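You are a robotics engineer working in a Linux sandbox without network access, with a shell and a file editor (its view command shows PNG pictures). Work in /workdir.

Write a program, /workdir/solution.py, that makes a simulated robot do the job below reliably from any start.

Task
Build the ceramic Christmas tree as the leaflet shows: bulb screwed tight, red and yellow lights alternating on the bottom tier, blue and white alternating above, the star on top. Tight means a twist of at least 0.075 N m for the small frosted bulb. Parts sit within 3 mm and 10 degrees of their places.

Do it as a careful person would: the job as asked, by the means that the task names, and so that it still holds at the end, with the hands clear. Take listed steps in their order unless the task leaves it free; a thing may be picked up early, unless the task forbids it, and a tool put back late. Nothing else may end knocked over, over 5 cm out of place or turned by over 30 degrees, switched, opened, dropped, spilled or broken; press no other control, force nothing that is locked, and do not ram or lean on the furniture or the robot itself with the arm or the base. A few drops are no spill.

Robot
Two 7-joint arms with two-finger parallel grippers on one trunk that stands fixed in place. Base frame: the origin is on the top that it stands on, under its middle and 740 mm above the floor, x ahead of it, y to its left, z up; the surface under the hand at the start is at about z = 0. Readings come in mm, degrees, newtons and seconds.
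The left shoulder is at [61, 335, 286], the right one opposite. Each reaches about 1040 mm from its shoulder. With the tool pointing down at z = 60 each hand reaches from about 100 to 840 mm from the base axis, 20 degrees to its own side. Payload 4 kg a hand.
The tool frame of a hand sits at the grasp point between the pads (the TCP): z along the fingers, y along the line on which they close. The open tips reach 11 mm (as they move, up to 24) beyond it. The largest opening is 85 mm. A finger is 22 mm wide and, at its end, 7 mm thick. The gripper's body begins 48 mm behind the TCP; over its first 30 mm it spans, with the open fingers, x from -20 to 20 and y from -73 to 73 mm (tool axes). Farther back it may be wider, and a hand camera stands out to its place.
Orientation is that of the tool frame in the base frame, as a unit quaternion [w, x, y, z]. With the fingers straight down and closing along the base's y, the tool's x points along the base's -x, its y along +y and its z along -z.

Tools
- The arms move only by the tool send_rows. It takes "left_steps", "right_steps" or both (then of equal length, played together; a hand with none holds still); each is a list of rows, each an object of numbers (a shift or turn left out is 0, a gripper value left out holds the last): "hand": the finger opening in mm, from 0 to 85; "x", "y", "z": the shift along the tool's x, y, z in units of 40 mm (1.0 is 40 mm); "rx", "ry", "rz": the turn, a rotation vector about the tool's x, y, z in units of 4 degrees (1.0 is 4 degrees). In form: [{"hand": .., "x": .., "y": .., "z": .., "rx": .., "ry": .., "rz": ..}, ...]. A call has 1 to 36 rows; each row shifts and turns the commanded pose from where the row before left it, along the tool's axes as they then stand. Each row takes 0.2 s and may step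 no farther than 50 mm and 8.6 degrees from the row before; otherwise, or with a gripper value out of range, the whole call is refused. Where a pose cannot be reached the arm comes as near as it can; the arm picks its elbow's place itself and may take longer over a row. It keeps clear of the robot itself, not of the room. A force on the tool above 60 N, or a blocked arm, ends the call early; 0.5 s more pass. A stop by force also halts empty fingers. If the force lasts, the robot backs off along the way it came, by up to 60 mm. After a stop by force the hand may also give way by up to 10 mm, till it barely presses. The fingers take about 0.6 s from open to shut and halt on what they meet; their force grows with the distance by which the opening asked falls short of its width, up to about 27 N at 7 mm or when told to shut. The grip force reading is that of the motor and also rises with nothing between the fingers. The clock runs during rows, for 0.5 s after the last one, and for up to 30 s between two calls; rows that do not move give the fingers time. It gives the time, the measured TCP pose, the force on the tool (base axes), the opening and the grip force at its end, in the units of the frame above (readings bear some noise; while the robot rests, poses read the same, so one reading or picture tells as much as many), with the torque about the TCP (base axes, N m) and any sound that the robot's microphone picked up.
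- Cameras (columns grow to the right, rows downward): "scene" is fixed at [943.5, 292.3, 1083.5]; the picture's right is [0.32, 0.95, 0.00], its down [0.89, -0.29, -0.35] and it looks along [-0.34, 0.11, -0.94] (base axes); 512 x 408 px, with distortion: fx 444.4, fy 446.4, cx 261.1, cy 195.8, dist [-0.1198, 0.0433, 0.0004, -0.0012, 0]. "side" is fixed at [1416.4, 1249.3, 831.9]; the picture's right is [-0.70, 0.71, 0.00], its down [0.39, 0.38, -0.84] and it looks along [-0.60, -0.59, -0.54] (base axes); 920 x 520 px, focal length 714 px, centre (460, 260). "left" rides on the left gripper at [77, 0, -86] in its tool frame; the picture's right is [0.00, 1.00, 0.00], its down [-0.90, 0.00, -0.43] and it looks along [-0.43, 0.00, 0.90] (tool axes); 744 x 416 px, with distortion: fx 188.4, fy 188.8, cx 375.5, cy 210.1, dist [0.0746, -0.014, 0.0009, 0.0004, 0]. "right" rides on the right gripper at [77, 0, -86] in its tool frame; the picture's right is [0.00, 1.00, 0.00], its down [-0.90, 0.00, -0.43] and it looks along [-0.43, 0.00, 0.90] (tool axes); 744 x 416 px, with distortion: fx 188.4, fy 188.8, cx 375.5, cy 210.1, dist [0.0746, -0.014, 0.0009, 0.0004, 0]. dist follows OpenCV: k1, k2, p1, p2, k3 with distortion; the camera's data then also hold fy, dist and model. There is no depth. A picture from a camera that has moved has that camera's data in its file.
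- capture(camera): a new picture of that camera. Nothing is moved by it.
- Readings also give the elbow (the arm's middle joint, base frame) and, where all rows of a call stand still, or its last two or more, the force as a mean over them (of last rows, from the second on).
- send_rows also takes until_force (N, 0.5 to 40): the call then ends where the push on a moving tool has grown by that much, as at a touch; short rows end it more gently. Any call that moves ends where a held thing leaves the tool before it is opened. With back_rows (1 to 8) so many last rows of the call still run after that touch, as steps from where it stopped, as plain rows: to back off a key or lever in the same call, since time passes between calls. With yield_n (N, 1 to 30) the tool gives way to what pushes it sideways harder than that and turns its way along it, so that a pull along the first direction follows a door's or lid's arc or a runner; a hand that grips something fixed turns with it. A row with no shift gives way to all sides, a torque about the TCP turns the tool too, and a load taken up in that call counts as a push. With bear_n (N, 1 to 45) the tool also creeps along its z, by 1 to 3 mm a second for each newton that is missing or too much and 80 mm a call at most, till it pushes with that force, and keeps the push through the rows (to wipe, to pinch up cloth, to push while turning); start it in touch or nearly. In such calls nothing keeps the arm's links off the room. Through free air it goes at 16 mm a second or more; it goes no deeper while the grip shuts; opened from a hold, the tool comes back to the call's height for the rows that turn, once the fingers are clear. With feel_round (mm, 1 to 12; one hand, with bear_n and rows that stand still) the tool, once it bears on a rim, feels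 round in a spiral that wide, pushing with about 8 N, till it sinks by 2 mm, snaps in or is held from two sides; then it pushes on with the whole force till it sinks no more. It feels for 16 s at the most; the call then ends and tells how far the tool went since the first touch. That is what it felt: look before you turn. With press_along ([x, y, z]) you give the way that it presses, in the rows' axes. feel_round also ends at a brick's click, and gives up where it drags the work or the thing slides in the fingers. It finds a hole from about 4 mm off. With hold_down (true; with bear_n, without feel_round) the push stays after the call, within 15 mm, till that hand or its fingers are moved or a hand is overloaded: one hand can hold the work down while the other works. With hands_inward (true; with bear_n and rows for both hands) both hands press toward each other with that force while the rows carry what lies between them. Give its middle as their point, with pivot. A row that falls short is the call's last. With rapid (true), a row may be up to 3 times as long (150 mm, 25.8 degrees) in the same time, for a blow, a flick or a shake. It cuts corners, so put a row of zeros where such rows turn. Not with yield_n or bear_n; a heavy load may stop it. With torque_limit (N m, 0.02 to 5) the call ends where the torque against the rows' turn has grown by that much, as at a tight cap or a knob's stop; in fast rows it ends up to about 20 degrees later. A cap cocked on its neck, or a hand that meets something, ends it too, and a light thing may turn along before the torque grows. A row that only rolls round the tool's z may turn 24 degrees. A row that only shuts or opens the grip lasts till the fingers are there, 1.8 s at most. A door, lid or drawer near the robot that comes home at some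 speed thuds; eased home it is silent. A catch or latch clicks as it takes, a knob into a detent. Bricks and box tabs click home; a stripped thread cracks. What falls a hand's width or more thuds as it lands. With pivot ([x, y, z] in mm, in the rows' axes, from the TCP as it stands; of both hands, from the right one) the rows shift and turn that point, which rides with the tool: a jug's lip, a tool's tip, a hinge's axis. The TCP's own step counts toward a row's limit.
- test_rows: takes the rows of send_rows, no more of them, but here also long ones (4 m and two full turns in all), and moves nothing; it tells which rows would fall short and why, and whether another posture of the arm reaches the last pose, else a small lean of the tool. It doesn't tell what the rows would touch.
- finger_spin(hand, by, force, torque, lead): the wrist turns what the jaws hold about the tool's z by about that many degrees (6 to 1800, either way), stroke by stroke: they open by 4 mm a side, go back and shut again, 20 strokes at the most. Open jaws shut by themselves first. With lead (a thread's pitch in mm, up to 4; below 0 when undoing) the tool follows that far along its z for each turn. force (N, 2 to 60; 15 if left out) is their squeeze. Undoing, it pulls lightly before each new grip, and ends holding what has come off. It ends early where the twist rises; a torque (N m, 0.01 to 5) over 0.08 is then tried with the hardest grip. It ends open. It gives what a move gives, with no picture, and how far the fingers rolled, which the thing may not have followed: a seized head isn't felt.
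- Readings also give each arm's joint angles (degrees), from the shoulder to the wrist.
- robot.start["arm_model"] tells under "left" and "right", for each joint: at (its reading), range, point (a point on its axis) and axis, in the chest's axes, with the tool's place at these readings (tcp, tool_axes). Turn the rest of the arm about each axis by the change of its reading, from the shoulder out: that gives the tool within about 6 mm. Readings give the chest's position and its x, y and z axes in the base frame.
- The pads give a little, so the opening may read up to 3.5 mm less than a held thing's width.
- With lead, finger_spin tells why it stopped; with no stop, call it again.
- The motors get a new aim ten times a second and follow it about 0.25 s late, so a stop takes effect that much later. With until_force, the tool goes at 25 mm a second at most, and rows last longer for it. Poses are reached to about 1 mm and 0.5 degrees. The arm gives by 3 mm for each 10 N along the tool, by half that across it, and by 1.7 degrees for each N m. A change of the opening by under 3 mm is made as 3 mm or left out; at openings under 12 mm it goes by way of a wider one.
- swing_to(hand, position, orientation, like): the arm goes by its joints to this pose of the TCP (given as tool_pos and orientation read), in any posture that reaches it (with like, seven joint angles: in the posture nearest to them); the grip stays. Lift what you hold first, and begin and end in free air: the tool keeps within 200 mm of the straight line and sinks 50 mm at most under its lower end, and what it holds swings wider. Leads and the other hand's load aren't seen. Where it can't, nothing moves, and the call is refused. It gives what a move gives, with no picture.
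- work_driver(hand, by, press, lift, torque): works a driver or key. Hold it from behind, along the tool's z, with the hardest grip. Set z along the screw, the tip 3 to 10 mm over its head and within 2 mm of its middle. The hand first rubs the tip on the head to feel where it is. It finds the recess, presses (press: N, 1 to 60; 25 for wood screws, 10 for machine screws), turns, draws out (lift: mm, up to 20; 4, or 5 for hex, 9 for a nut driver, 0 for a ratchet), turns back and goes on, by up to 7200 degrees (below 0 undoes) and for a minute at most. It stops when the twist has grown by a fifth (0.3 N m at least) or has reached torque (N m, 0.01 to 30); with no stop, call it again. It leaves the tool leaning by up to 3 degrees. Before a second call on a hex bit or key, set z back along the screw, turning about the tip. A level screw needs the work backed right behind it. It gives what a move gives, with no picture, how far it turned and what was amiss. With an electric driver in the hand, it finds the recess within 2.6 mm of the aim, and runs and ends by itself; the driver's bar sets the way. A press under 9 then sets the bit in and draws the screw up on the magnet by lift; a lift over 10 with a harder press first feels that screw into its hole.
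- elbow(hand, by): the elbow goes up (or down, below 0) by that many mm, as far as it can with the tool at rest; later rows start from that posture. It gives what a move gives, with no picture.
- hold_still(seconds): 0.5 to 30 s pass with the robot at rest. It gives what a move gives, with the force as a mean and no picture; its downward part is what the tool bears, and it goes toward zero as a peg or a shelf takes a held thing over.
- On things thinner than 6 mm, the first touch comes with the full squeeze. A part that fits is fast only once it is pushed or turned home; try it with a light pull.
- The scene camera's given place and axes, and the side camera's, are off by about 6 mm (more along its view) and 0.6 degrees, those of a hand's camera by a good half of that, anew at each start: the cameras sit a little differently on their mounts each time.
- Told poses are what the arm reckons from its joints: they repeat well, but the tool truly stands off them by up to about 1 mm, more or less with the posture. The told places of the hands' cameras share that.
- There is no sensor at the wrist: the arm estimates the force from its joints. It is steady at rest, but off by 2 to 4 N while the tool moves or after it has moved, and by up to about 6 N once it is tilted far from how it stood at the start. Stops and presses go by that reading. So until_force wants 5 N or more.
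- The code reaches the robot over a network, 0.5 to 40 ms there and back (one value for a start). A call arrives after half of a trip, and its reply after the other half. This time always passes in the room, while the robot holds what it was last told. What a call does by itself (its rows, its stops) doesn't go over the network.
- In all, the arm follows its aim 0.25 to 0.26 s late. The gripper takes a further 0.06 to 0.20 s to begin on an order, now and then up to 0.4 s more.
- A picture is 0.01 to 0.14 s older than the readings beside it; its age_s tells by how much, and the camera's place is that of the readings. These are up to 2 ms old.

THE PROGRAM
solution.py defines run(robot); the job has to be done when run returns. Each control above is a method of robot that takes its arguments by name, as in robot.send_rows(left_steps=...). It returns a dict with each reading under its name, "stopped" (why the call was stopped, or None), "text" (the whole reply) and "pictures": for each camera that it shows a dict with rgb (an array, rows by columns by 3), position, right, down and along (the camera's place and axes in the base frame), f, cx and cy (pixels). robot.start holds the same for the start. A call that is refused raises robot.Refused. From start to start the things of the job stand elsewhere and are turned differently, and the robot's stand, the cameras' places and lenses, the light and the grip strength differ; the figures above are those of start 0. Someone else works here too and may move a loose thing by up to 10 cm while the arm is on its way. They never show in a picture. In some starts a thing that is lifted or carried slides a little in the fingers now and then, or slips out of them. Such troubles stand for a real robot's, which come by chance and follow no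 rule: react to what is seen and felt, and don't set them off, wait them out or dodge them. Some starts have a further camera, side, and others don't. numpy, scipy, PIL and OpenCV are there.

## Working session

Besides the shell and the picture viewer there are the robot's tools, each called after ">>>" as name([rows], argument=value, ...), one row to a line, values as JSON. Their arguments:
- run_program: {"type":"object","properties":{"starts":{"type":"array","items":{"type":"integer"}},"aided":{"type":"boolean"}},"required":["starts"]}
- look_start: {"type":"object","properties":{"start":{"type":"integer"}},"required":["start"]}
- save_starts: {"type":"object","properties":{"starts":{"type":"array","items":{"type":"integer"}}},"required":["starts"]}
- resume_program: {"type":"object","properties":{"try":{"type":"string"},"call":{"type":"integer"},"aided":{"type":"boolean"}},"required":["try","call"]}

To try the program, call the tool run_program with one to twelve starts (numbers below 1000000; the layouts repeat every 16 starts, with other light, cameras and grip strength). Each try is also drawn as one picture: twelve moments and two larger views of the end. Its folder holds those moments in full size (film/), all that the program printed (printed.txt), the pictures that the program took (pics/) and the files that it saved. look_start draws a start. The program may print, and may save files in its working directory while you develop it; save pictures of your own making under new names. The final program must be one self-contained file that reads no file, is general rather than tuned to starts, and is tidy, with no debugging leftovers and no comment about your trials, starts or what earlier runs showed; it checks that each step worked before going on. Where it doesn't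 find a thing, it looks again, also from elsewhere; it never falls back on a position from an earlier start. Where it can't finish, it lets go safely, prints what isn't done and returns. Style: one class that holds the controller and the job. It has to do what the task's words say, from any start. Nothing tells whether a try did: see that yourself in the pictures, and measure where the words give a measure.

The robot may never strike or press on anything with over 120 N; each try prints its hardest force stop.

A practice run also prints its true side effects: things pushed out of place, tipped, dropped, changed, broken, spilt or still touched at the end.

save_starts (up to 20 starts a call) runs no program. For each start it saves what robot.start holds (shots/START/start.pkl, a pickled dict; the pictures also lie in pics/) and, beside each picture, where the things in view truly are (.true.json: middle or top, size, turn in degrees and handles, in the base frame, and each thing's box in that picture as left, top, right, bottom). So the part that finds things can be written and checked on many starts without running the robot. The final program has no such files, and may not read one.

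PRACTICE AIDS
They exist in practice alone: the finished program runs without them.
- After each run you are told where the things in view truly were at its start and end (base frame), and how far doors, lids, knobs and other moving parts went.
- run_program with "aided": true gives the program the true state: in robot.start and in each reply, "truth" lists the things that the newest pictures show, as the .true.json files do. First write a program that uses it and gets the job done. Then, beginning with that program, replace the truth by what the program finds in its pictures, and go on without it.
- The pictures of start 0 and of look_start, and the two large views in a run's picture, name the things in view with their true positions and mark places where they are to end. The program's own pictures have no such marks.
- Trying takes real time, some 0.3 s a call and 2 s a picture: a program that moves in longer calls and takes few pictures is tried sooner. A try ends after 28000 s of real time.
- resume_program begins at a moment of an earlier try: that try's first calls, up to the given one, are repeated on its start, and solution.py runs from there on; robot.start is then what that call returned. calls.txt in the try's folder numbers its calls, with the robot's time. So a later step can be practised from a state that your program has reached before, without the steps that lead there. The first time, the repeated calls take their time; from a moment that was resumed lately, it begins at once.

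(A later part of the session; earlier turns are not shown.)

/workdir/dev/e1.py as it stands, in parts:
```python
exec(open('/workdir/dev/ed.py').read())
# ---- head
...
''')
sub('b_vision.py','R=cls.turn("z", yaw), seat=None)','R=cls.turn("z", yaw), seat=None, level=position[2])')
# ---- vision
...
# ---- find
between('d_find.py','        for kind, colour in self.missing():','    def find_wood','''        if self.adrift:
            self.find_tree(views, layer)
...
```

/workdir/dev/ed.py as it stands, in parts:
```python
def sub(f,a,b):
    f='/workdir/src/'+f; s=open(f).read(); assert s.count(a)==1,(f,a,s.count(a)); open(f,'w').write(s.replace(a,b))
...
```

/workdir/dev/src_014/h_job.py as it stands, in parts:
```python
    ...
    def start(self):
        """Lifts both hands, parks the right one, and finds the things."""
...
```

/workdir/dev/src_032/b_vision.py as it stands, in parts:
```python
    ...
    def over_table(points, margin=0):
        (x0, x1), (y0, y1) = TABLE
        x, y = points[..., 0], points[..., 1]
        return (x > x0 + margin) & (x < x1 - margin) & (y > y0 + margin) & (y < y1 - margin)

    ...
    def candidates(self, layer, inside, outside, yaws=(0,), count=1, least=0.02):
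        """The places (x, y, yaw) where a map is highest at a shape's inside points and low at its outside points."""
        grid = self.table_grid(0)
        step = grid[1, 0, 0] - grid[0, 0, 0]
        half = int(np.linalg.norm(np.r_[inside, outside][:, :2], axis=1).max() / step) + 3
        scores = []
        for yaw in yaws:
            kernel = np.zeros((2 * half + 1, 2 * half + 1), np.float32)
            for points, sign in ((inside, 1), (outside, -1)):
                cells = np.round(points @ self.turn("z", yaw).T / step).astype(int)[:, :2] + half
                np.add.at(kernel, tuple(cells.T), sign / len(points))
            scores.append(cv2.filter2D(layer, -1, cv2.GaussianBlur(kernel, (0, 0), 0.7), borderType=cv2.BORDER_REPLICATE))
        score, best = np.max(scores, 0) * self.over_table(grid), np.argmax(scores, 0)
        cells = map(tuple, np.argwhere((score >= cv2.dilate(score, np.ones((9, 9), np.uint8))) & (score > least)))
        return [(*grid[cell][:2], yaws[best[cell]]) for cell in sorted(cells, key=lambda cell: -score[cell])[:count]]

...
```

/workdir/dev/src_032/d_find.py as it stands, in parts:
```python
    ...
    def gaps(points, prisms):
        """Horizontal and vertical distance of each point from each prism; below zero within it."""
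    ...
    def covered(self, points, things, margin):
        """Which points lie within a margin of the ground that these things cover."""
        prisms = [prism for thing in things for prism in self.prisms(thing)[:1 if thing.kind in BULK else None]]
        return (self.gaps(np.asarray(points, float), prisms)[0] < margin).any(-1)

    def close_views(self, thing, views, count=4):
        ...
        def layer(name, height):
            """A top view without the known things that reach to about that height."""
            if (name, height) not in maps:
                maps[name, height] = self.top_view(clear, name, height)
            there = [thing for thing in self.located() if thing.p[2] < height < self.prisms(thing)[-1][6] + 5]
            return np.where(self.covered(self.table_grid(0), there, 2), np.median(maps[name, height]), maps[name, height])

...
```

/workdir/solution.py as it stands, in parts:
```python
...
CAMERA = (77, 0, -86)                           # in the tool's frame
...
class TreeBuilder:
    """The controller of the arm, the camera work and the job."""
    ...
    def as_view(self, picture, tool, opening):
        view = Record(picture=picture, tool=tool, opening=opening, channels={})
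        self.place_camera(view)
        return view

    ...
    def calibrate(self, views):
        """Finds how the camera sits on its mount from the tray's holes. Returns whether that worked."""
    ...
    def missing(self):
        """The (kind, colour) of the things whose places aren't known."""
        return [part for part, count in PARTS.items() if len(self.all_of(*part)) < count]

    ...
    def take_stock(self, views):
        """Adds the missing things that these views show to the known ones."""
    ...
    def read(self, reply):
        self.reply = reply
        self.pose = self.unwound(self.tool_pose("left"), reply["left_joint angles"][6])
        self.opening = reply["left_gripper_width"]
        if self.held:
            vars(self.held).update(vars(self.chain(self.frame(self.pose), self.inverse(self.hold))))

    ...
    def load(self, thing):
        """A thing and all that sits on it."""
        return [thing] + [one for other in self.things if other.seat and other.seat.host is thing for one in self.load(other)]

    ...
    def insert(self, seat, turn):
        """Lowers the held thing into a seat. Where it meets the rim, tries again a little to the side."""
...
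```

>>> run_program(starts=[124,125,126,127,128,129,130,131,132,133,134,135])

```text
start 124: the program ran to its end; ended at 695 s after 423 calls; force stops 0; side effects: none; picture: runs/035_start124/film.png
truly, at the start (base frame, mm): white tree base middle [519.0, 465.0, 23.0], turned -92.0 degrees; large tree tier middle [596.0, 77.0, 31.0], turned 175.0 degrees; red peg light middle [711.0, 835.0, 18.0], turned -1.0 degrees; yellow peg light middle [676.0, 401.0, 18.0], turned -76.0 degrees; red peg light middle [456.0, 714.0, 18.0], turned 18.0 degrees; yellow peg light middle [726.0, 514.0, 18.0], turned 92.0 degrees; red peg light middle [703.0, 550.0, 18.0], turned 2.0 degrees; yellow peg light middle [670.0, 549.0, 18.0], turned -59.0 degrees; medium tree tier middle [575.0, 283.0, 29.0], turned 178.0 degrees; blue peg light middle [461.0, 635.0, 18.0], turned -40.0 degrees; white peg light middle [681.0, 470.0, 18.0], turned -79.0 degrees; blue peg light middle [442.0, 678.0, 18.0], turned -19.0 degrees; white peg light middle [546.0, 581.0, 18.0], turned 61.0 degrees; blue peg light middle [723.0, 760.0, 18.0], turned -63.0 degrees; white peg light middle [552.0, 819.0, 18.0], turned 175.0 degrees; pointed tree top middle [455.0, 236.0, 31.0], turned -93.0 degrees
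truly, at the end (base frame, mm): white tree base middle [520.0, 465.0, 23.0], turned -92.0 degrees; large tree tier middle [521.0, 464.0, 63.0], turned -180.0 degrees; red peg light middle [450.0, 463.0, 60.0], turned 164.0 degrees; yellow peg light middle [485.0, 402.0, 60.0], turned -47.0 degrees; red peg light middle [556.0, 402.0, 60.0], turned 16.0 degrees; yellow peg light middle [485.0, 525.0, 60.0], turned -148.0 degrees; red peg light middle [556.0, 525.0, 60.0], turned -28.0 degrees; yellow peg light middle [592.0, 464.0, 60.0], turned -118.0 degrees; medium tree tier middle [522.0, 464.0, 107.0], turned -179.0 degrees; blue peg light middle [547.0, 509.0, 106.0], turned -52.0 degrees; white peg light middle [496.0, 507.0, 106.0], turned 72.0 degrees; blue peg light middle [548.0, 420.0, 106.0], turned -169.0 degrees; white peg light middle [573.0, 465.0, 106.0], turned 121.0 degrees; blue peg light middle [471.0, 463.0, 106.0], turned 57.0 degrees; white peg light middle [497.0, 420.0, 106.0], turned 70.0 degrees; pointed tree top middle [523.0, 464.0, 152.0], turned -89.0 degrees
The tree is built.

start 125: the program ran to its end; ended at 729 s after 462 calls; force stops 0; side effects: none; picture: runs/035_start125/film.png
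truly, at the start (base frame, mm): white tree base middle [522.0, 434.0, 23.0], turned -93.0 degrees; large tree tier middle [621.0, 85.0, 31.0], turned 86.0 degrees; red peg light middle [576.0, 831.0, 18.0], turned -79.0 degrees; yellow peg light middle [442.0, 577.0, 18.0], turned -121.0 degrees; red peg light middle [557.0, 537.0, 18.0], turned -4.0 degrees; yellow peg light middle [420.0, 643.0, 18.0], turned 110.0 degrees; red peg light middle [721.0, 465.0, 18.0], turned -8.0 degrees; yellow peg light middle [536.0, 584.0, 18.0], turned 79.0 degrees; medium tree tier middle [624.0, 267.0, 29.0], turned -26.0 degrees; blue peg light middle [708.0, 838.0, 18.0], turned 21.0 degrees; white peg light middle [705.0, 665.0, 18.0], turned 74.0 degrees; blue peg light middle [563.0, 755.0, 18.0], turned -78.0 degrees; white peg light middle [410.0, 545.0, 18.0], turned 126.0 degrees; blue peg light middle [652.0, 521.0, 18.0], turned -39.0 degrees; white peg light middle [687.0, 618.0, 6.0], turned 100.0 degrees; pointed tree top middle [472.0, 281.0, 31.0], turned -44.0 degrees
truly, at the end (base frame, mm): white tree base middle [521.0, 433.0, 23.0], turned -98.0 degrees; large tree tier middle [522.0, 433.0, 63.0], turned 90.0 degrees; red peg light middle [460.0, 469.0, 60.0], turned -21.0 degrees; yellow peg light middle [583.0, 397.0, 60.0], turned 118.0 degrees; red peg light middle [583.0, 468.0, 60.0], turned -35.0 degrees; yellow peg light middle [461.0, 398.0, 60.0], turned 170.0 degrees; red peg light middle [522.0, 362.0, 60.0], turned -127.0 degrees; yellow peg light middle [522.0, 504.0, 60.0], turned 80.0 degrees; medium tree tier middle [522.0, 432.0, 107.0], turned -30.0 degrees; blue peg light middle [478.0, 457.0, 106.0], turned 142.0 degrees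; white peg light middle [522.0, 483.0, 106.0], turned 132.0 degrees; blue peg light middle [567.0, 458.0, 106.0], turned -63.0 degrees; white peg light middle [478.0, 406.0, 106.0], turned 156.0 degrees; blue peg light middle [523.0, 381.0, 106.0], turned -99.0 degrees; white peg light middle [567.0, 407.0, 106.0], turned -92.0 degrees; pointed tree top middle [522.0, 431.0, 152.0], turned -60.0 degrees
Trouble: the medium isn't where it was.
The tree is built.

start 126: the program ran to its end; ended at 805 s after 506 calls; force stops 0; side effects: none; picture: runs/035_start126/film.png
truly, at the start (base frame, mm): white tree base middle [479.0, 448.0, 23.0], turned -69.0 degrees; large tree tier middle [536.0, 98.0, 31.0], turned -6.0 degrees; red peg light middle [715.0, 612.0, 18.0], turned -103.0 degrees; yellow peg light middle [735.0, 337.0, 18.0], turned -93.0 degrees; red peg light middle [482.0, 758.0, 18.0], turned -57.0 degrees; yellow peg light middle [458.0, 721.0, 18.0], turned -131.0 degrees; red peg light middle [644.0, 516.0, 18.0], turned -101.0 degrees; yellow peg light middle [692.0, 496.0, 18.0], turned 161.0 degrees; medium tree tier middle [626.0, 288.0, 29.0], turned 93.0 degrees; blue peg light middle [550.0, 756.0, 18.0], turned -112.0 degrees; white peg light middle [672.0, 540.0, 6.0], turned -1.0 degrees; blue peg light middle [579.0, 785.0, 6.0], turned -91.0 degrees; white peg light middle [410.0, 598.0, 18.0], turned 39.0 degrees; blue peg light middle [681.0, 829.0, 18.0], turned -50.0 degrees; white peg light middle [589.0, 540.0, 18.0], turned -160.0 degrees; pointed tree top middle [455.0, 256.0, 31.0], turned 94.0 degrees
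truly, at the end (base frame, mm): white tree base middle [478.0, 448.0, 23.0], turned -71.0 degrees; large tree tier middle [478.0, 448.0, 63.0], turned 30.0 degrees; red peg light middle [478.0, 377.0, 60.0], turned 135.0 degrees; yellow peg light middle [416.0, 413.0, 60.0], turned 41.0 degrees; red peg light middle [417.0, 485.0, 60.0], turned 2.0 degrees; yellow peg light middle [539.0, 412.0, 60.0], turned 110.0 degrees; red peg light middle [540.0, 483.0, 60.0], turned -101.0 degrees; yellow peg light middle [479.0, 520.0, 60.0], turned -168.0 degrees; medium tree tier middle [479.0, 449.0, 107.0], turned 29.0 degrees; blue peg light middle [479.0, 398.0, 106.0], turned -159.0 degrees; white peg light middle [480.0, 500.0, 106.0], turned 41.0 degrees; blue peg light middle [523.0, 473.0, 106.0], turned -161.0 degrees; white peg light middle [435.0, 423.0, 106.0], turned 23.0 degrees; blue peg light middle [436.0, 474.0, 106.0], turned 70.0 degrees; white peg light middle [523.0, 423.0, 106.0], turned 140.0 degrees; pointed tree top middle [479.0, 448.0, 152.0], turned 89.0 degrees
The tree is built.

start 127: the program ran to its end; ended at 831 s after 508 calls; force stops 0; side effects: none; picture: runs/035_start127/film.png
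truly, at the start (base frame, mm): white tree base middle [517.0, 467.0, 23.0], turned -90.0 degrees; large tree tier middle [542.0, 97.0, 31.0], turned 145.0 degrees; red peg light middle [541.0, 582.0, 18.0], turned 56.0 degrees; yellow peg light middle [691.0, 508.0, 18.0], turned 150.0 degrees; red peg light middle [431.0, 593.0, 18.0], turned -171.0 degrees; yellow peg light middle [658.0, 835.0, 18.0], turned -22.0 degrees; red peg light middle [481.0, 735.0, 18.0], turned -164.0 degrees; yellow peg light middle [679.0, 473.0, 18.0], turned -88.0 degrees; medium tree tier middle [643.0, 322.0, 29.0], turned 104.0 degrees; blue peg light middle [738.0, 657.0, 18.0], turned -144.0 degrees; white peg light middle [397.0, 511.0, 18.0], turned -101.0 degrees; blue peg light middle [542.0, 839.0, 18.0], turned -101.0 degrees; white peg light middle [581.0, 698.0, 18.0], turned 159.0 degrees; blue peg light middle [624.0, 529.0, 18.0], turned -110.0 degrees; white peg light middle [569.0, 790.0, 18.0], turned 178.0 degrees; pointed tree top middle [457.0, 336.0, 31.0], turned -174.0 degrees
truly, at the end (base frame, mm): white tree base middle [518.0, 467.0, 23.0], turned -89.0 degrees; large tree tier middle [518.0, 469.0, 63.0], turned 120.0 degrees; red peg light middle [553.0, 407.0, 60.0], turned 55.0 degrees; yellow peg light middle [482.0, 407.0, 60.0], turned -90.0 degrees; red peg light middle [447.0, 470.0, 60.0], turned -111.0 degrees; yellow peg light middle [589.0, 468.0, 60.0], turned -68.0 degrees; red peg light middle [554.0, 530.0, 60.0], turned 49.0 degrees; yellow peg light middle [483.0, 531.0, 60.0], turned -88.0 degrees; medium tree tier middle [518.0, 468.0, 107.0], turned 120.0 degrees; blue peg light middle [543.0, 513.0, 106.0], turned -68.0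 degrees; white peg light middle [492.0, 512.0, 106.0], turned 105.0 degrees; blue peg light middle [467.0, 468.0, 106.0], turned 77.0 degrees; white peg light middle [569.0, 468.0, 106.0], turned -21.0 degrees; blue peg light middle [543.0, 424.0, 106.0], turned -80.0 degrees; white peg light middle [492.0, 424.0, 106.0], turned -48.0 degrees; pointed tree top middle [518.0, 468.0, 152.0], turned 180.0 degrees
Trouble: the peg slipped out of the fingers.
The tree is built.

start 128: the program ran to its end; ended at 793 s after 485 calls; force stops 0; side effects: none; picture: runs/035_start128/film.png
truly, at the start (base frame, mm): white tree base middle [532.0, 460.0, 23.0], turned 81.0 degrees; large tree tier middle [551.0, 87.0, 31.0], turned 116.0 degrees; red peg light middle [431.0, 517.0, 18.0], turned -16.0 degrees; yellow peg light middle [615.0, 845.0, 18.0], turned -97.0 degrees; red peg light middle [482.0, 579.0, 18.0], turned -79.0 degrees; yellow peg light middle [711.0, 495.0, 18.0], turned 82.0 degrees; red peg light middle [466.0, 783.0, 18.0], turned 57.0 degrees; yellow peg light middle [690.0, 461.0, 18.0], turned 4.0 degrees; medium tree tier middle [648.0, 283.0, 29.0], turned 106.0 degrees; blue peg light middle [534.0, 358.0, 18.0], turned 169.0 degrees; white peg light middle [473.0, 746.0, 18.0], turned 178.0 degrees; blue peg light middle [713.0, 837.0, 18.0], turned -55.0 degrees; white peg light middle [692.0, 649.0, 18.0], turned 158.0 degrees; blue peg light middle [741.0, 545.0, 18.0], turned -157.0 degrees; white peg light middle [741.0, 454.0, 18.0], turned -99.0 degrees; pointed tree top middle [455.0, 273.0, 31.0], turned 47.0 degrees
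truly, at the end (base frame, mm): white tree base middle [533.0, 460.0, 23.0], turned 63.0 degrees; large tree tier middle [534.0, 460.0, 63.0], turned 120.0 degrees; red peg light middle [463.0, 460.0, 60.0], turned -77.0 degrees; yellow peg light middle [499.0, 521.0, 60.0], turned 10.0 degrees; red peg light middle [570.0, 398.0, 60.0], turned -79.0 degrees; yellow peg light middle [605.0, 460.0, 60.0], turned 22.0 degrees; red peg light middle [570.0, 522.0, 60.0], turned -3.0 degrees; yellow peg light middle [499.0, 398.0, 60.0], turned 50.0 degrees; medium tree tier middle [534.0, 460.0, 107.0], turned 122.0 degrees; blue peg light middle [483.0, 458.0, 106.0], turned -114.0 degrees; white peg light middle [510.0, 415.0, 106.0], turned 120.0 degrees; blue peg light middle [561.0, 417.0, 106.0], turned -160.0 degrees; white peg light middle [507.0, 503.0, 106.0], turned -81.0 degrees; blue peg light middle [557.0, 505.0, 106.0], turned -141.0 degrees; white peg light middle [585.0, 462.0, 106.0], turned -112.0 degrees; pointed tree top middle [533.0, 459.0, 152.0], turned 62.0 degrees
Trouble: the top isn't where it was.
The tree is built.

start 129: the program ran to its end; ended at 751 s after 470 calls; force stops 0; side effects: none; picture: runs/035_start129/film.png
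truly, at the start (base frame, mm): white tree base middle [560.0, 461.0, 23.0], turned 96.0 degrees; large tree tier middle [617.0, 107.0, 31.0], turned -88.0 degrees; red peg light middle [465.0, 630.0, 18.0], turned 43.0 degrees; yellow peg light middle [538.0, 805.0, 18.0], turned 15.0 degrees; red peg light middle [650.0, 459.0, 18.0], turned -138.0 degrees; yellow peg light middle [395.0, 511.0, 18.0], turned -179.0 degrees; red peg light middle [574.0, 724.0, 18.0], turned 111.0 degrees; yellow peg light middle [558.0, 564.0, 18.0], turned 171.0 degrees; medium tree tier middle [623.0, 277.0, 29.0], turned 86.0 degrees; blue peg light middle [695.0, 860.0, 18.0], turned 11.0 degrees; white peg light middle [677.0, 549.0, 18.0], turned 69.0 degrees; blue peg light middle [687.0, 588.0, 18.0], turned 141.0 degrees; white peg light middle [693.0, 658.0, 18.0], turned -47.0 degrees; blue peg light middle [719.0, 433.0, 18.0], turned -52.0 degrees; white peg light middle [430.0, 566.0, 18.0], turned 29.0 degrees; pointed tree top middle [460.0, 226.0, 31.0], turned 20.0 degrees
truly, at the end (base frame, mm): white tree base middle [560.0, 461.0, 23.0], turned 96.0 degrees; large tree tier middle [561.0, 462.0, 63.0], turned -91.0 degrees; red peg light middle [622.0, 426.0, 60.0], turned 103.0 degrees; yellow peg light middle [623.0, 497.0, 60.0], turned 74.0 degrees; red peg light middle [499.0, 427.0, 60.0], turned 126.0 degrees; yellow peg light middle [500.0, 498.0, 60.0], turned 151.0 degrees; red peg light middle [562.0, 533.0, 60.0], turned -144.0 degrees; yellow peg light middle [561.0, 391.0, 60.0], turned 91.0 degrees; medium tree tier middle [562.0, 462.0, 107.0], turned 89.0 degrees; blue peg light middle [517.0, 437.0, 106.0], turned -155.0 degrees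; white peg light middle [519.0, 488.0, 106.0], turned 127.0 degrees; blue peg light middle [563.0, 513.0, 106.0], turned -144.0 degrees; white peg light middle [561.0, 411.0, 106.0], turned -137.0 degrees; blue peg light middle [606.0, 435.0, 106.0], turned -25.0 degrees; white peg light middle [607.0, 486.0, 106.0], turned -77.0 degrees; pointed tree top middle [561.0, 462.0, 152.0], turned 29.0 degrees
The tree is built.

start 130: the program ran to its end; ended at 705 s after 435 calls; force stops 0; side effects: none; picture: runs/035_start130/film.png
truly, at the start (base frame, mm): white tree base middle [537.0, 458.0, 23.0], turned 90.0 degrees; large tree tier middle [530.0, 114.0, 31.0], turned 86.0 degrees; red peg light middle [502.0, 576.0, 18.0], turned -61.0 degrees; yellow peg light middle [568.0, 665.0, 18.0], turned 71.0 degrees; red peg light middle [435.0, 510.0, 18.0], turned -68.0 degrees; yellow peg light middle [457.0, 662.0, 18.0], turned -145.0 degrees; red peg light middle [425.0, 627.0, 18.0], turned -91.0 degrees; yellow peg light middle [454.0, 558.0, 18.0], turned -152.0 degrees; medium tree tier middle [617.0, 297.0, 29.0], turned 77.0 degrees; blue peg light middle [705.0, 429.0, 18.0], turned -159.0 degrees; white peg light middle [734.0, 366.0, 18.0], turned 26.0 degrees; blue peg light middle [704.0, 602.0, 18.0], turned 146.0 degrees; white peg light middle [688.0, 483.0, 18.0], turned -145.0 degrees; blue peg light middle [621.0, 545.0, 18.0], turned -33.0 degrees; white peg light middle [621.0, 832.0, 18.0], turned 49.0 degrees; pointed tree top middle [469.0, 306.0, 31.0], turned 126.0 degrees
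truly, at the end (base frame, mm): white tree base middle [537.0, 458.0, 23.0], turned 89.0 degrees; large tree tier middle [537.0, 458.0, 63.0], turned 90.0 degrees; red peg light middle [537.0, 529.0, 60.0], turned -1.0 degrees; yellow peg light middle [599.0, 493.0, 60.0], turned 102.0 degrees; red peg light middle [475.0, 423.0, 60.0], turned -7.0 degrees; yellow peg light middle [476.0, 494.0, 60.0], turned 153.0 degrees; red peg light middle [599.0, 423.0, 60.0], turned 118.0 degrees; yellow peg light middle [537.0, 387.0, 60.0], turned -92.0 degrees; medium tree tier middle [538.0, 459.0, 107.0], turned 90.0 degrees; blue peg light middle [538.0, 510.0, 106.0], turned -38.0 degrees; white peg light middle [539.0, 408.0, 106.0], turned -94.0 degrees; blue peg light middle [494.0, 434.0, 106.0], turned -5.0 degrees; white peg light middle [582.0, 485.0, 106.0], turned -100.0 degrees; blue peg light middle [582.0, 434.0, 106.0], turned 11.0 degrees; white peg light middle [494.0, 484.0, 106.0], turned 124.0 degrees; pointed tree top middle [537.0, 458.0, 152.0], turned 121.0 degrees
The tree is built.

start 131: the program ran to its end; ended at 832 s after 520 calls; force stops 0; side effects: none; picture: runs/035_start131/film.png
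truly, at the start (base frame, mm): white tree base middle [483.0, 439.0, 23.0], turned -87.0 degrees; large tree tier middle [566.0, 63.0, 31.0], turned 3.0 degrees; red peg light middle [677.0, 808.0, 18.0], turned 163.0 degrees; yellow peg light middle [626.0, 823.0, 18.0], turned 138.0 degrees; red peg light middle [648.0, 421.0, 18.0], turned 153.0 degrees; yellow peg light middle [667.0, 537.0, 18.0], turned 149.0 degrees; red peg light middle [727.0, 648.0, 6.0], turned -71.0 degrees; yellow peg light middle [583.0, 766.0, 18.0], turned -16.0 degrees; medium tree tier middle [634.0, 264.0, 29.0], turned 92.0 degrees; blue peg light middle [425.0, 526.0, 18.0], turned -41.0 degrees; white peg light middle [743.0, 824.0, 18.0], turned -9.0 degrees; blue peg light middle [591.0, 633.0, 18.0], turned 106.0 degrees; white peg light middle [587.0, 593.0, 18.0], turned -14.0 degrees; blue peg light middle [584.0, 733.0, 18.0], turned 159.0 degrees; white peg light middle [427.0, 717.0, 18.0], turned -68.0 degrees; pointed tree top middle [488.0, 296.0, 31.0], turned 89.0 degrees
truly, at the end (base frame, mm): white tree base middle [484.0, 440.0, 23.0], turned -87.0 degrees; large tree tier middle [483.0, 440.0, 63.0], turned 30.0 degrees; red peg light middle [544.0, 405.0, 60.0], turned 77.0 degrees; yellow peg light middle [421.0, 476.0, 60.0], turned -146.0 degrees; red peg light middle [483.0, 511.0, 60.0], turned 93.0 degrees; yellow peg light middle [544.0, 476.0, 60.0], turned 135.0 degrees; red peg light middle [422.0, 405.0, 60.0], turned 148.0 degrees; yellow peg light middle [483.0, 370.0, 60.0], turned -105.0 degrees; medium tree tier middle [482.0, 441.0, 107.0], turned 150.0 degrees; blue peg light middle [526.0, 416.0, 106.0], turned -133.0 degrees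; white peg light middle [526.0, 467.0, 106.0], turned -8.0 degrees; blue peg light middle [482.0, 492.0, 106.0], turned 33.0 degrees; white peg light middle [438.0, 467.0, 106.0], turned -44.0 degrees; blue peg light middle [438.0, 416.0, 106.0], turned -171.0 degrees; white peg light middle [482.0, 390.0, 106.0], turned 95.0 degrees; pointed tree top middle [483.0, 441.0, 152.0], turned 90.0 degrees
The tree is built.

start 132: the program ran to its end; ended at 780 s after 490 calls; force stops 0; side effects: none; picture: runs/035_start132/film.png
truly, at the start (base frame, mm): white tree base middle [550.0, 445.0, 23.0], turned 90.0 degrees; large tree tier middle [498.0, 63.0, 31.0], turned -95.0 degrees; red peg light middle [649.0, 529.0, 18.0], turned 45.0 degrees; yellow peg light middle [632.0, 460.0, 18.0], turned 43.0 degrees; red peg light middle [704.0, 600.0, 18.0], turned -60.0 degrees; yellow peg light middle [450.0, 425.0, 18.0], turned 107.0 degrees; red peg light middle [664.0, 809.0, 18.0], turned -135.0 degrees; yellow peg light middle [415.0, 591.0, 18.0], turned 10.0 degrees; medium tree tier middle [561.0, 250.0, 29.0], turned 18.0 degrees; blue peg light middle [706.0, 844.0, 18.0], turned 40.0 degrees; white peg light middle [560.0, 531.0, 18.0], turned 20.0 degrees; blue peg light middle [741.0, 414.0, 18.0], turned 34.0 degrees; white peg light middle [685.0, 548.0, 18.0], turned -159.0 degrees; blue peg light middle [458.0, 515.0, 18.0], turned 53.0 degrees; white peg light middle [724.0, 506.0, 18.0], turned 162.0 degrees; pointed tree top middle [429.0, 262.0, 31.0], turned -179.0 degrees
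truly, at the end (base frame, mm): white tree base middle [550.0, 444.0, 23.0], turned 89.0 degrees; large tree tier middle [550.0, 444.0, 63.0], turned -90.0 degrees; red peg light middle [551.0, 373.0, 60.0], turned 105.0 degrees; yellow peg light middle [612.0, 409.0, 60.0], turned 110.0 degrees; red peg light middle [612.0, 480.0, 60.0], turned -44.0 degrees; yellow peg light middle [488.0, 408.0, 60.0], turned 4.0 degrees; red peg light middle [489.0, 479.0, 60.0], turned -76.0 degrees; yellow peg light middle [550.0, 515.0, 60.0], turned 70.0 degrees; medium tree tier middle [550.0, 443.0, 107.0], turned 29.0 degrees; blue peg light middle [507.0, 469.0, 106.0], turned 159.0 degrees; white peg light middle [506.0, 418.0, 106.0], turned 91.0 degrees; blue peg light middle [594.0, 468.0, 106.0], turned 124.0 degrees; white peg light middle [551.0, 495.0, 106.0], turned -161.0 degrees; blue peg light middle [549.0, 392.0, 106.0], turned 8.0 degrees; white peg light middle [594.0, 417.0, 106.0], turned 56.0 degrees; pointed tree top middle [550.0, 444.0, 152.0], turned 180.0 degrees
The tree is built.

start 133: the program ran to its end; ended at 728 s after 450 calls; force stops 0; side effects: none; picture: runs/035_start133/film.png
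truly, at the start (base frame, mm): white tree base middle [559.0, 481.0, 23.0], turned 72.0 degrees; large tree tier middle [520.0, 101.0, 31.0], turned -167.0 degrees; red peg light middle [457.0, 691.0, 18.0], turned -64.0 degrees; yellow peg light middle [409.0, 610.0, 18.0], turned -134.0 degrees; red peg light middle [457.0, 459.0, 18.0], turned -106.0 degrees; yellow peg light middle [690.0, 542.0, 18.0], turned -149.0 degrees; red peg light middle [681.0, 662.0, 18.0], turned -106.0 degrees; yellow peg light middle [489.0, 794.0, 18.0], turned -80.0 degrees; medium tree tier middle [635.0, 292.0, 29.0], turned 92.0 degrees; blue peg light middle [432.0, 723.0, 18.0], turned -58.0 degrees; white peg light middle [671.0, 426.0, 18.0], turned -158.0 degrees; blue peg light middle [697.0, 835.0, 18.0], turned 121.0 degrees; white peg light middle [453.0, 539.0, 18.0], turned 108.0 degrees; blue peg light middle [722.0, 634.0, 18.0], turned -106.0 degrees; white peg light middle [467.0, 756.0, 18.0], turned 17.0 degrees; pointed tree top middle [452.0, 342.0, 31.0], turned 100.0 degrees
truly, at the end (base frame, mm): white tree base middle [560.0, 481.0, 23.0], turned 71.0 degrees; large tree tier middle [559.0, 481.0, 63.0], turned -165.0 degrees; red peg light middle [491.0, 463.0, 60.0], turned -109.0 degrees; yellow peg light middle [509.0, 531.0, 60.0], turned 167.0 degrees; red peg light middle [609.0, 431.0, 60.0], turned -164.0 degrees; yellow peg light middle [628.0, 499.0, 60.0], turned -149.0 degrees; red peg light middle [578.0, 550.0, 60.0], turned -46.0 degrees; yellow peg light middle [540.0, 413.0, 60.0], turned -140.0 degrees; medium tree tier middle [558.0, 482.0, 107.0], turned 73.0 degrees; blue peg light middle [593.0, 445.0, 106.0], turned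 166.0 degrees; white peg light middle [523.0, 519.0, 106.0], turned -24.0 degrees; blue peg light middle [508.0, 470.0, 106.0], turned -60.0 degrees; white peg light middle [608.0, 493.0, 106.0], turned -178.0 degrees; blue peg light middle [573.0, 530.0, 106.0], turned -75.0 degrees; white peg light middle [544.0, 433.0, 106.0], turned -30.0 degrees; pointed tree top middle [558.0, 482.0, 152.0], turned 104.0 degrees
The tree is built.

start 134: the program did not end by itself; ended at 48 s after 42 calls; force stops 0; side effects: none; picture: runs/035_start134/film.png
truly, at the start (base frame, mm): white tree base middle [548.0, 454.0, 23.0], turned 84.0 degrees; large tree tier middle [605.0, 82.0, 31.0], turned -168.0 degrees; red peg light middle [424.0, 367.0, 18.0], turned 71.0 degrees; yellow peg light middle [408.0, 550.0, 18.0], turned -34.0 degrees; red peg light middle [409.0, 499.0, 18.0], turned 142.0 degrees; yellow peg light middle [637.0, 396.0, 18.0], turned 64.0 degrees; red peg light middle [473.0, 667.0, 18.0], turned 38.0 degrees; yellow peg light middle [703.0, 759.0, 18.0], turned -134.0 degrees; medium tree tier middle [618.0, 291.0, 29.0], turned 72.0 degrees; blue peg light middle [488.0, 556.0, 18.0], turned -159.0 degrees; white peg light middle [446.0, 589.0, 18.0], turned -84.0 degrees; blue peg light middle [475.0, 769.0, 18.0], turned 52.0 degrees; white peg light middle [651.0, 470.0, 18.0], turned -70.0 degrees; blue peg light middle [711.0, 850.0, 18.0], turned -65.0 degrees; white peg light middle [655.0, 856.0, 18.0], turned 17.0 degrees; pointed tree top middle [469.0, 249.0, 31.0], turned 106.0 degrees
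truly, at the end (base frame, mm): white tree base middle [548.0, 454.0, 23.0], turned 84.0 degrees; large tree tier middle [605.0, 82.0, 31.0], turned -168.0 degrees; red peg light middle [424.0, 367.0, 18.0], turned 71.0 degrees; yellow peg light middle [408.0, 550.0, 18.0], turned -34.0 degrees; red peg light middle [409.0, 499.0, 18.0], turned 142.0 degrees; yellow peg light middle [637.0, 396.0, 18.0], turned 64.0 degrees; red peg light middle [473.0, 667.0, 18.0], turned 38.0 degrees; yellow peg light middle [703.0, 759.0, 18.0], turned -134.0 degrees; medium tree tier middle [618.0, 291.0, 29.0], turned 72.0 degrees; blue peg light middle [488.0, 556.0, 18.0], turned -159.0 degrees; white peg light middle [446.0, 589.0, 18.0], turned -84.0 degrees; blue peg light middle [475.0, 769.0, 18.0], turned 52.0 degrees; white peg light middle [651.0, 470.0, 18.0], turned -70.0 degrees; blue peg light middle [711.0, 850.0, 18.0], turned -65.0 degrees; white peg light middle [655.0, 856.0, 18.0], turned 17.0 degrees; pointed tree top middle [469.0, 249.0, 31.0], turned 106.0 degrees

start 135: the program ran to its end; ended at 767 s after 485 calls; force stops 0; side effects: none; picture: runs/035_start135/film.png
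truly, at the start (base frame, mm): white tree base middle [487.0, 419.0, 23.0], turned 98.0 degrees; large tree tier middle [607.0, 91.0, 31.0], turned 18.0 degrees; red peg light middle [714.0, 561.0, 6.0], turned 92.0 degrees; yellow peg light middle [539.0, 779.0, 18.0], turned -8.0 degrees; red peg light middle [733.0, 494.0, 18.0], turned 48.0 degrees; yellow peg light middle [639.0, 480.0, 18.0], turned -128.0 degrees; red peg light middle [524.0, 583.0, 18.0], turned -49.0 degrees; yellow peg light middle [568.0, 729.0, 18.0], turned -11.0 degrees; medium tree tier middle [629.0, 286.0, 29.0], turned 86.0 degrees; blue peg light middle [615.0, 816.0, 18.0], turned 21.0 degrees; white peg light middle [441.0, 632.0, 18.0], turned -92.0 degrees; blue peg light middle [498.0, 788.0, 18.0], turned 91.0 degrees; white peg light middle [465.0, 634.0, 18.0], turned -1.0 degrees; blue peg light middle [715.0, 783.0, 18.0], turned 65.0 degrees; white peg light middle [640.0, 534.0, 18.0], turned -90.0 degrees; pointed tree top middle [486.0, 287.0, 31.0], turned -102.0 degrees
truly, at the end (base frame, mm): white tree base middle [487.0, 419.0, 23.0], turned 98.0 degrees; large tree tier middle [487.0, 418.0, 63.0], turned 44.0 degrees; red peg light middle [555.0, 398.0, 60.0], turned -178.0 degrees; yellow peg light middle [420.0, 438.0, 60.0], turned 65.0 degrees; red peg light middle [471.0, 486.0, 60.0], turned 106.0 degrees; yellow peg light middle [538.0, 467.0, 60.0], turned -130.0 degrees; red peg light middle [436.0, 369.0, 60.0], turned -170.0 degrees; yellow peg light middle [504.0, 349.0, 60.0], turned 77.0 degrees; medium tree tier middle [489.0, 417.0, 107.0], turned 104.0 degrees; blue peg light middle [452.0, 382.0, 106.0], turned 153.0 degrees; white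 peg light middle [501.0, 368.0, 106.0], turned -110.0 degrees; blue peg light middle [538.0, 403.0, 106.0], turned 135.0 degrees; white peg light middle [440.0, 432.0, 106.0], turned -17.0 degrees; blue peg light middle [477.0, 467.0, 106.0], turned 139.0 degrees; white peg light middle [526.0, 452.0, 106.0], turned -46.0 degrees; pointed tree top middle [488.0, 418.0, 152.0], turned -106.0 degrees
The tree is built.
```

```bash
cd /workdir; ls -la runs/035_start134 | head -20; cat runs/035_start134/printed.txt; tail -5 runs/035_start134/calls.txt; ls runs/035_start134/pics | tr '\n' ' '; free -g; nproc; sed -n 755,860p solution.py
```

```text
total 1392
drwxr-xr-x   4 agent agent    4096 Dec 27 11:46 .
drwxr-xr-x 193 agent agent    4096 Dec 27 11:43 ..
-rw-r--r--   1 agent agent     799 Jan  1  1970 calls.txt
drwxr-xr-x   2 agent agent    4096 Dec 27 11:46 film
-rw-r--r--   1 agent agent 1320159 Jan  1  1970 film.png
drwxr-xr-x   2 agent agent    4096 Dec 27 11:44 pics
-rw-r--r--   1 agent agent       0 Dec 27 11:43 printed.txt
-rw-r--r--   1 agent agent   80848 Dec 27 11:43 solution.py
38 43.1 s capture
39 44.8 s send_rows
40 46.5 s send_rows
41 48.2 s elbow
42 48.2 s capture
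000_left.json 000_left.png 000_right.json 000_right.png 000_scene.json 000_scene.png 000_side.json 000_side.png 007_left.json 007_left.png 012_left.json 012_left.png 017_left.json 017_left.png 019_left.json 019_left.png 024_left.json 024_left.png 028_left.json 028_left.png 032_left.json 032_left.png 035_left.json 035_left.png 040_left.json 040_left.png 045_left.json 045_left.png 050_left.json 050_left.png                total        used        free      shared  buff/cache   available
Mem:               3           0           3           0           0           3
Swap:              0           0           0
2
        """The star, the bulb or the lights of one colour: standing on the table, or lying there or on the tray or block."""
        count = PARTS[kind, colour] - len(self.all_of(kind, colour))
        name = "gold" if kind == "star" else "pale" if colour in (None, "white") else colour
        found = []
        if kind == "peg":
            inside = np.r_[self.ring(1.5, 0, 6), self.ring(4, 0, 12)]
            for x, y, _ in self.candidates(np.maximum(layer(name, 22), -0.05), inside, self.ring(9, 0, 24), count=count + 4):
                found.append(self.best_fit([self.thing(kind, (x, y, 0), 0, colour)], views, (2, 2, 0, 0, 0, 0)))
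        if kind == "star":
            inside, outside = np.r_[self.ring(7, 0, 10), self.ring(16, 0, 5)], -np.r_[self.ring(16, 0, 5), self.ring(22, 0, 5)]
            turns = range(0, 360, 72)
        else:
            profile = PEG_STEM + PEG_BODY if kind == "peg" else BULB_GLASS
            along = np.arange(profile[0][0], profile[-1][0], 1.5)
            radius = np.interp(along, *zip(*profile))
            inside, outside = (np.vstack([np.c_[along - LYING[kind][0], side * width, 0 * along] for side in (-1, 1)])
                               for width in (radius / 2, radius + 3))
            turns = (0, 180)
        boards = self.all_of("tray") + self.all_of("block")
        for level in (0, WOOD_TOP) if self.surveyed else (0,):
            places = self.candidates(np.maximum(layer(name, level + 8), -0.05), inside, outside, ALL_ROUND, count + 2)
            for x, y, yaw in places:
                guesses = [self.laid(kind, (x, y, level), yaw + turn, colour) for turn in turns]
                if self.has_room(guesses[0]) and (not level or self.covered((x, y, 0), boards, 5)):
                    found.append(self.leaning(self.best_fit(guesses, views, (3, 3, 0, 0, 0, 8)), views))
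        return found

    def leaning(self, thing, views):
        """A lying thing fitted freely where it doesn't quite match, for it may lean on something."""
        for _ in range(3):
            if 0.4 < thing.seen < 0.93 or thing.kind == "star":
                self.fit(thing, self.close_views(thing, views), (2, 2, 2, 8, 8, 4))
        return thing

    # ------------------------------------------------------------------ keeping clear

    def obstacles(self, but=()):
        """The table, the furniture and the known things as prisms."""
        prisms = [(600, 400, 0, 900, 900, 0, 0)]
        prisms += [((x0 + x1) / 2, (y0 + y1) / 2, 0, (x1 - x0) / 2, (y1 - y0) / 2, 0, top)
                   for (x0, x1), (y0, y1), top in FURNITURE]
        for thing in self.things + self.ghosts:
            if thing is not self.held and not any(thing is other for other in but):
                prisms += self.prisms(thing)
        return np.array(prisms)

    def bulk_points(self, thing):
        """Points all over a thing, in its own frame."""
        if thing.kind in BULK:
            return np.vstack([self.ring(radius, height, 48) for radius, top in BULK[thing.kind] for height in (0, top)])
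        return np.vstack([corners for _, corners in self.convex_parts(thing)] + [np.zeros((1, 3))])

    def hand_gaps(self, pose, points, prisms):
        """The gaps between prisms and the arm, with these points of the tool's frame, at a pose."""
        prisms = prisms[self.gaps(pose[:3], prisms)[0] < 320]
        points = self.on(self.frame(pose), points)
        beside, above = self.gaps(points[points[:, 2] < prisms[:, 6].max() + 30], prisms)
        arm_beside, arm_above = self.gaps(self.posture(pose)[0], prisms)
        return np.r_[beside, arm_beside - 65], np.r_[above, arm_above - 65]

    def headroom(self, pose, prisms, opening=None, margin=10):
        """How far the hand, with what it holds, can come down from a pose and still keep its margin; below 0 it is too low."""
        points = np.vstack([self.hand_points(width) for width in {round(self.opening), round(opening or self.opening)}])
        if self.held:
            points = np.r_[points, self.on(self.inverse(self.hold), self.bulk_points(self.held))]
        margins = np.where(prisms[:, 6] > 100, 4, margin)
        prisms = prisms + np.outer(margins, (0, 0, 0, 0, 0, 1, 1))
        beside, above = self.hand_gaps(pose, points, prisms)
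        return above[beside < 0].min()

    def strain(self, pose):
        """How awkward a pose is for the arm; infinite where it is out of reach."""
        _, stretch, (twist, bend, roll) = self.posture(pose)
        if stretch > 722 or abs(twist) > 125 or not 12 < bend < 113 or abs(roll) > 168:
            return np.inf
        return (max(stretch - 670, 0) / 15 + max(abs(roll) - 135, 0) / 15 + max(bend - 100, 25 - bend, 0) / 5
                + max(abs(twist) - 80, 0) / 20)

    def cost(self, pose, opening, prisms, rise):
        """How awkward and how tight a pose is that is come to from rise above it."""
        strain = max(self.strain(pose), self.strain(self.raised(pose, rise)))
        if strain == np.inf:
            return strain
        beside, above = self.hand_gaps(pose, self.hand_points(opening), prisms)
        room = np.maximum(beside - 1.5, 2.5 * above)
        if room.min() < (-0.7 if self.held else 0.3):
            return np.inf
        troubles = sum(np.linalg.norm(pose[:3] - other[:3]) < 15 and np.abs(self.wrap(pose - other))[3:].max() < 12
                       for other in self.barred)
        tightness = max(6 - room[:, 1:].min(), 0) ** 2 / 6
        return strain + tightness + abs(self.unwound(pose)[3] - self.pose[3]) / 200 + 2 * troubles

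    # ------------------------------------------------------------------ moving

    @staticmethod
    def raised(pose, by):
        return pose + np.r_[0, 0, by, 0, 0, 0]

    def unwound(self, pose, roll=None):
        """The same pose with its yaw counted so that the last joint stays within its range between any two poses."""
        roll = self.posture(pose)[2][2] if roll is None else roll
        yaw = self.heading(self.on(self.frame(pose), -WRIST * UP) - self.shoulder) - roll - 170
        return np.r_[pose[:3], yaw + self.wrap(pose[3] - yaw), pose[4:]]

    def tool_pose(self, hand):
        w, x, y, z = self.reply[hand + "_orientation"]
```

```bash
cd /workdir && cat > dev/replay.py <<'EOF'
import sys, glob, json, numpy as np, cv2, time, resource, faulthandler
faulthandler.enable()
from PIL import Image
sys.path.insert(0,'/workdir')
from solution import *
C=np.array([[0,1,0],[-0.902,0,-0.431],[-0.431,0,0.902]]).T
def view(b,f,opening):
    c=json.load(open(f[:-3]+'json')); c['rgb']=np.array(Image.open(f).convert('RGB')); c['position']=np.array(c['position'])
    A=np.array([c['right'],c['down'],c['along']]).T
    R=A@C.T
    return b.as_view(c,Record(p=c['position']-R@CAMERA,R=R),opening)
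rss=lambda: resource.getrusage(resource.RUSAGE_SELF).ru_maxrss//1024
for d in sys.argv[1:]:
    b=TreeBuilder.__new__(TreeBuilder); b.random=np.random.default_rng(0); b.mount=np.zeros(6); b.grey=np.ones(3); b.things=[]; b.held=None
    b.ghosts=[]; b.adrift=False; b.surveyed=False; b.random.uniform(-1,1,2)
    fs=sorted(glob.glob(d+'/pics/*_left.png'), key=lambda f:int(f.split('/')[-1].split('_')[0]))
    fs=[f for f in fs if not f.split('/')[-1].startswith('000')]
    t=time.time(); vs=[view(b,f,85.2) for f in fs[:11]]; print('views',rss(),flush=True)
    print(b.calibrate(vs), b.mount.round(1), 'calib %.0fs'%(time.time()-t), rss(),flush=True)
    b.take_stock(vs); print('stock %.0fs cpu %.0f'%(time.time()-t,time.process_time()), rss(), b.missing(),flush=True)
EOF
python3 dev/replay.py runs/035_start134; ls -l --time-style=full-iso -d runs/035_start1*/film runs/035_start1*/pics | awk '{print $7,$9}' | cut -c1-8,19- | paste - - ; dmesg 2>/dev/null | tail -5; cat /sys/fs/cgroup/memory.events /sys/fs/cgroup/memory.max /sys/fs/cgroup/memory.peak 2>/dev/null
```

```text
views 109
True [-1.  -2.4 -0.  -0.3  0.1 -0.1] calib 2s 253
stock 34s cpu 35 493 []
11:54:29 runs/035_start124/film	11:54:10 runs/035_start124/pics
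11:54:52 runs/035_start125/film	11:54:30 runs/035_start125/pics
11:55:56 runs/035_start126/film	11:55:34 runs/035_start126/pics
11:56:30 runs/035_start127/film	11:56:11 runs/035_start127/pics
11:55:52 runs/035_start128/film	11:55:32 runs/035_start128/pics
11:55:21 runs/035_start129/film	11:55:00 runs/035_start129/pics
11:54:40 runs/035_start130/film	11:54:22 runs/035_start130/pics
11:56:29 runs/035_start131/film	11:56:09 runs/035_start131/pics
11:55:52 runs/035_start132/film	11:55:31 runs/035_start132/pics
11:55:10 runs/035_start133/film	11:54:49 runs/035_start133/pics
11:46:46 runs/035_start134/film	11:44:11 runs/035_start134/pics
11:55:23 runs/035_start135/film	11:55:02 runs/035_start135/pics
```

```bash
cd /workdir && cat > dev/mem.py <<'EOF'
import sys, tracemalloc, functools
sys.path.insert(0,'/workdir')
import solution
T=solution.TreeBuilder
peaks={}
def wrap(name):
    f=getattr(T,name)
    def g(self,*a,**k):
        cur=tracemalloc.get_traced_memory()[0]; tracemalloc.reset_peak()
        r=f(self,*a,**k)
        p=tracemalloc.get_traced_memory()[1]
        o=peaks.get(name,(0,0)); peaks[name]=(max(o[0],(p-cur)>>20),max(o[1],p>>20))
        return r
    setattr(T,name,g)
for n in ('covered','candidates','top_view','fit','hole_pixel'): wrap(n)
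tracemalloc.start()
exec(open('/workdir/dev/replay.py').read())
print(peaks, 'held', tracemalloc.get_traced_memory()[0]>>20, [list(v.channels) for v in vs[:3]])
print([(t.kind,t.colour,t.p.round(1).tolist()) for t in b.things][:6])
EOF
python3 dev/mem.py runs/035_start134
```

```text
views 110
True [-1.  -2.4 -0.  -0.3  0.1 -0.1] calib 3s 255
stock 71s cpu 72 493 []
{'top_view': (42, 186), 'candidates': (122, 210), 'hole_pixel': (10, 46), 'covered': (199, 361), 'fit': (17, 160)} held 143 [['wood', 'light', 'gold', 'white', 'green', 'yellow', 'pale', 'red', 'blue'], ['wood', 'light', 'gold', 'white', 'frill', 'green', 'yellow', 'pale', 'red', 'blue'], ['wood', 'gold', 'white', 'green', 'frill', 'light', 'pale', 'red', 'yellow', 'blue']]
[('tray', None, [639.8, 680.7, 0.0]), ('block', None, [545.0, 694.6, 0.0]), ('star', None, [537.2, 725.3, 10.0]), ('base', None, [547.3, 454.0, 0.0]), ('large', None, [605.5, 82.3, 0.0]), ('medium', None, [618.2, 291.7, 0.0])]
```

```bash
cd /workdir && cp solution.py dev/sol_035.py && grep -n "def covered\|def candidates" src/*.py && python3 - <<'EOF'
exec(open('/workdir/dev/ed.py').read())
sub('d_find.py','''        return (self.gaps(np.asarray(points, float), prisms)[0] < margin).any(-1)
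''','''        return np.any([self.gaps(np.asarray(points, float), prism)[0][..., 0] < margin for prism in prisms], 0)
''')
sub('b_vision.py','''        scores = []
''','''        score, best = np.full(layer.shape, -1e9), np.zeros(layer.shape)
''')
sub('b_vision.py','''            scores.append(cv2.filter2D(layer, -1, cv2.GaussianBlur(kernel, (0, 0), 0.7), borderType=cv2.BORDER_REPLICATE))
        score, best = np.max(scores, 0) * self.over_table(grid), np.argmax(scores, 0)
''','''            match = cv2.filter2D(layer, -1, cv2.GaussianBlur(kernel, (0, 0), 0.7), borderType=cv2.BORDER_REPLICATE)
            score, best = np.maximum(match, score), np.where(match > score, yaw, best)
        score *= self.over_table(grid)
''')
sub('b_vision.py','yaws[best[cell]]','best[cell]')
EOF
dev/mk.sh final; diff dev/sol_035.py solution.py; grep -n "self.covered" solution.py; python3 dev/mem.py runs/035_start134
```

```text
src/b_vision.py:152:    def candidates(self, layer, inside, outside, yaws=(0,), count=1, least=0.02):
src/d_find.py:31:    def covered(self, points, things, margin):
1491 solution.py
303c303
<         scores = []
---
>         score, best = np.full(layer.shape, -1e9), np.zeros(layer.shape)
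309,310c309,311
<             scores.append(cv2.filter2D(layer, -1, cv2.GaussianBlur(kernel, (0, 0), 0.7), borderType=cv2.BORDER_REPLICATE))
<         score, best = np.max(scores, 0) * self.over_table(grid), np.argmax(scores, 0)
---
>             match = cv2.filter2D(layer, -1, cv2.GaussianBlur(kernel, (0, 0), 0.7), borderType=cv2.BORDER_REPLICATE)
>             score, best = np.maximum(match, score), np.where(match > score, yaw, best)
>         score *= self.over_table(grid)
312c313
<         return [(*grid[cell][:2], yaws[best[cell]]) for cell in sorted(cells, key=lambda cell: -score[cell])[:count]]
---
>         return [(*grid[cell][:2], best[cell]) for cell in sorted(cells, key=lambda cell: -score[cell])[:count]]
554c555
<         return (self.gaps(np.asarray(points, float), prisms)[0] < margin).any(-1)
---
>         return np.any([self.gaps(np.asarray(points, float), prism)[0][..., 0] < margin for prism in prisms], 0)
661:            return np.where(self.covered(self.table_grid(0), there, 2), np.median(maps[name, height]), maps[name, height])
779:                if self.has_room(guesses[0]) and (not level or self.covered((x, y, 0), boards, 5)):
1144:        spots = spots[~self.covered(spots, [other for other in self.things if other is not thing], 45)]
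views 110
True [-1.  -2.4 -0.  -0.3  0.1 -0.1] calib 3s 170
stock 77s cpu 78 313 []
{'top_view': (42, 186), 'candidates': (10, 168), 'hole_pixel': (10, 46), 'covered': (12, 174), 'fit': (17, 160)} held 143 [['wood', 'light', 'gold', 'white', 'green', 'yellow', 'pale', 'red', 'blue'], ['wood', 'light', 'gold', 'white', 'frill', 'green', 'yellow', 'pale', 'red', 'blue'], ['wood', 'gold', 'white', 'green', 'frill', 'light', 'pale', 'red', 'yellow', 'blue']]
[('tray', None, [639.8, 680.7, 0.0]), ('block', None, [545.0, 694.6, 0.0]), ('star', None, [537.2, 725.3, 10.0]), ('base', None, [547.3, 454.0, 0.0]), ('large', None, [605.5, 82.3, 0.0]), ('medium', None, [618.2, 291.7, 0.0])]
```

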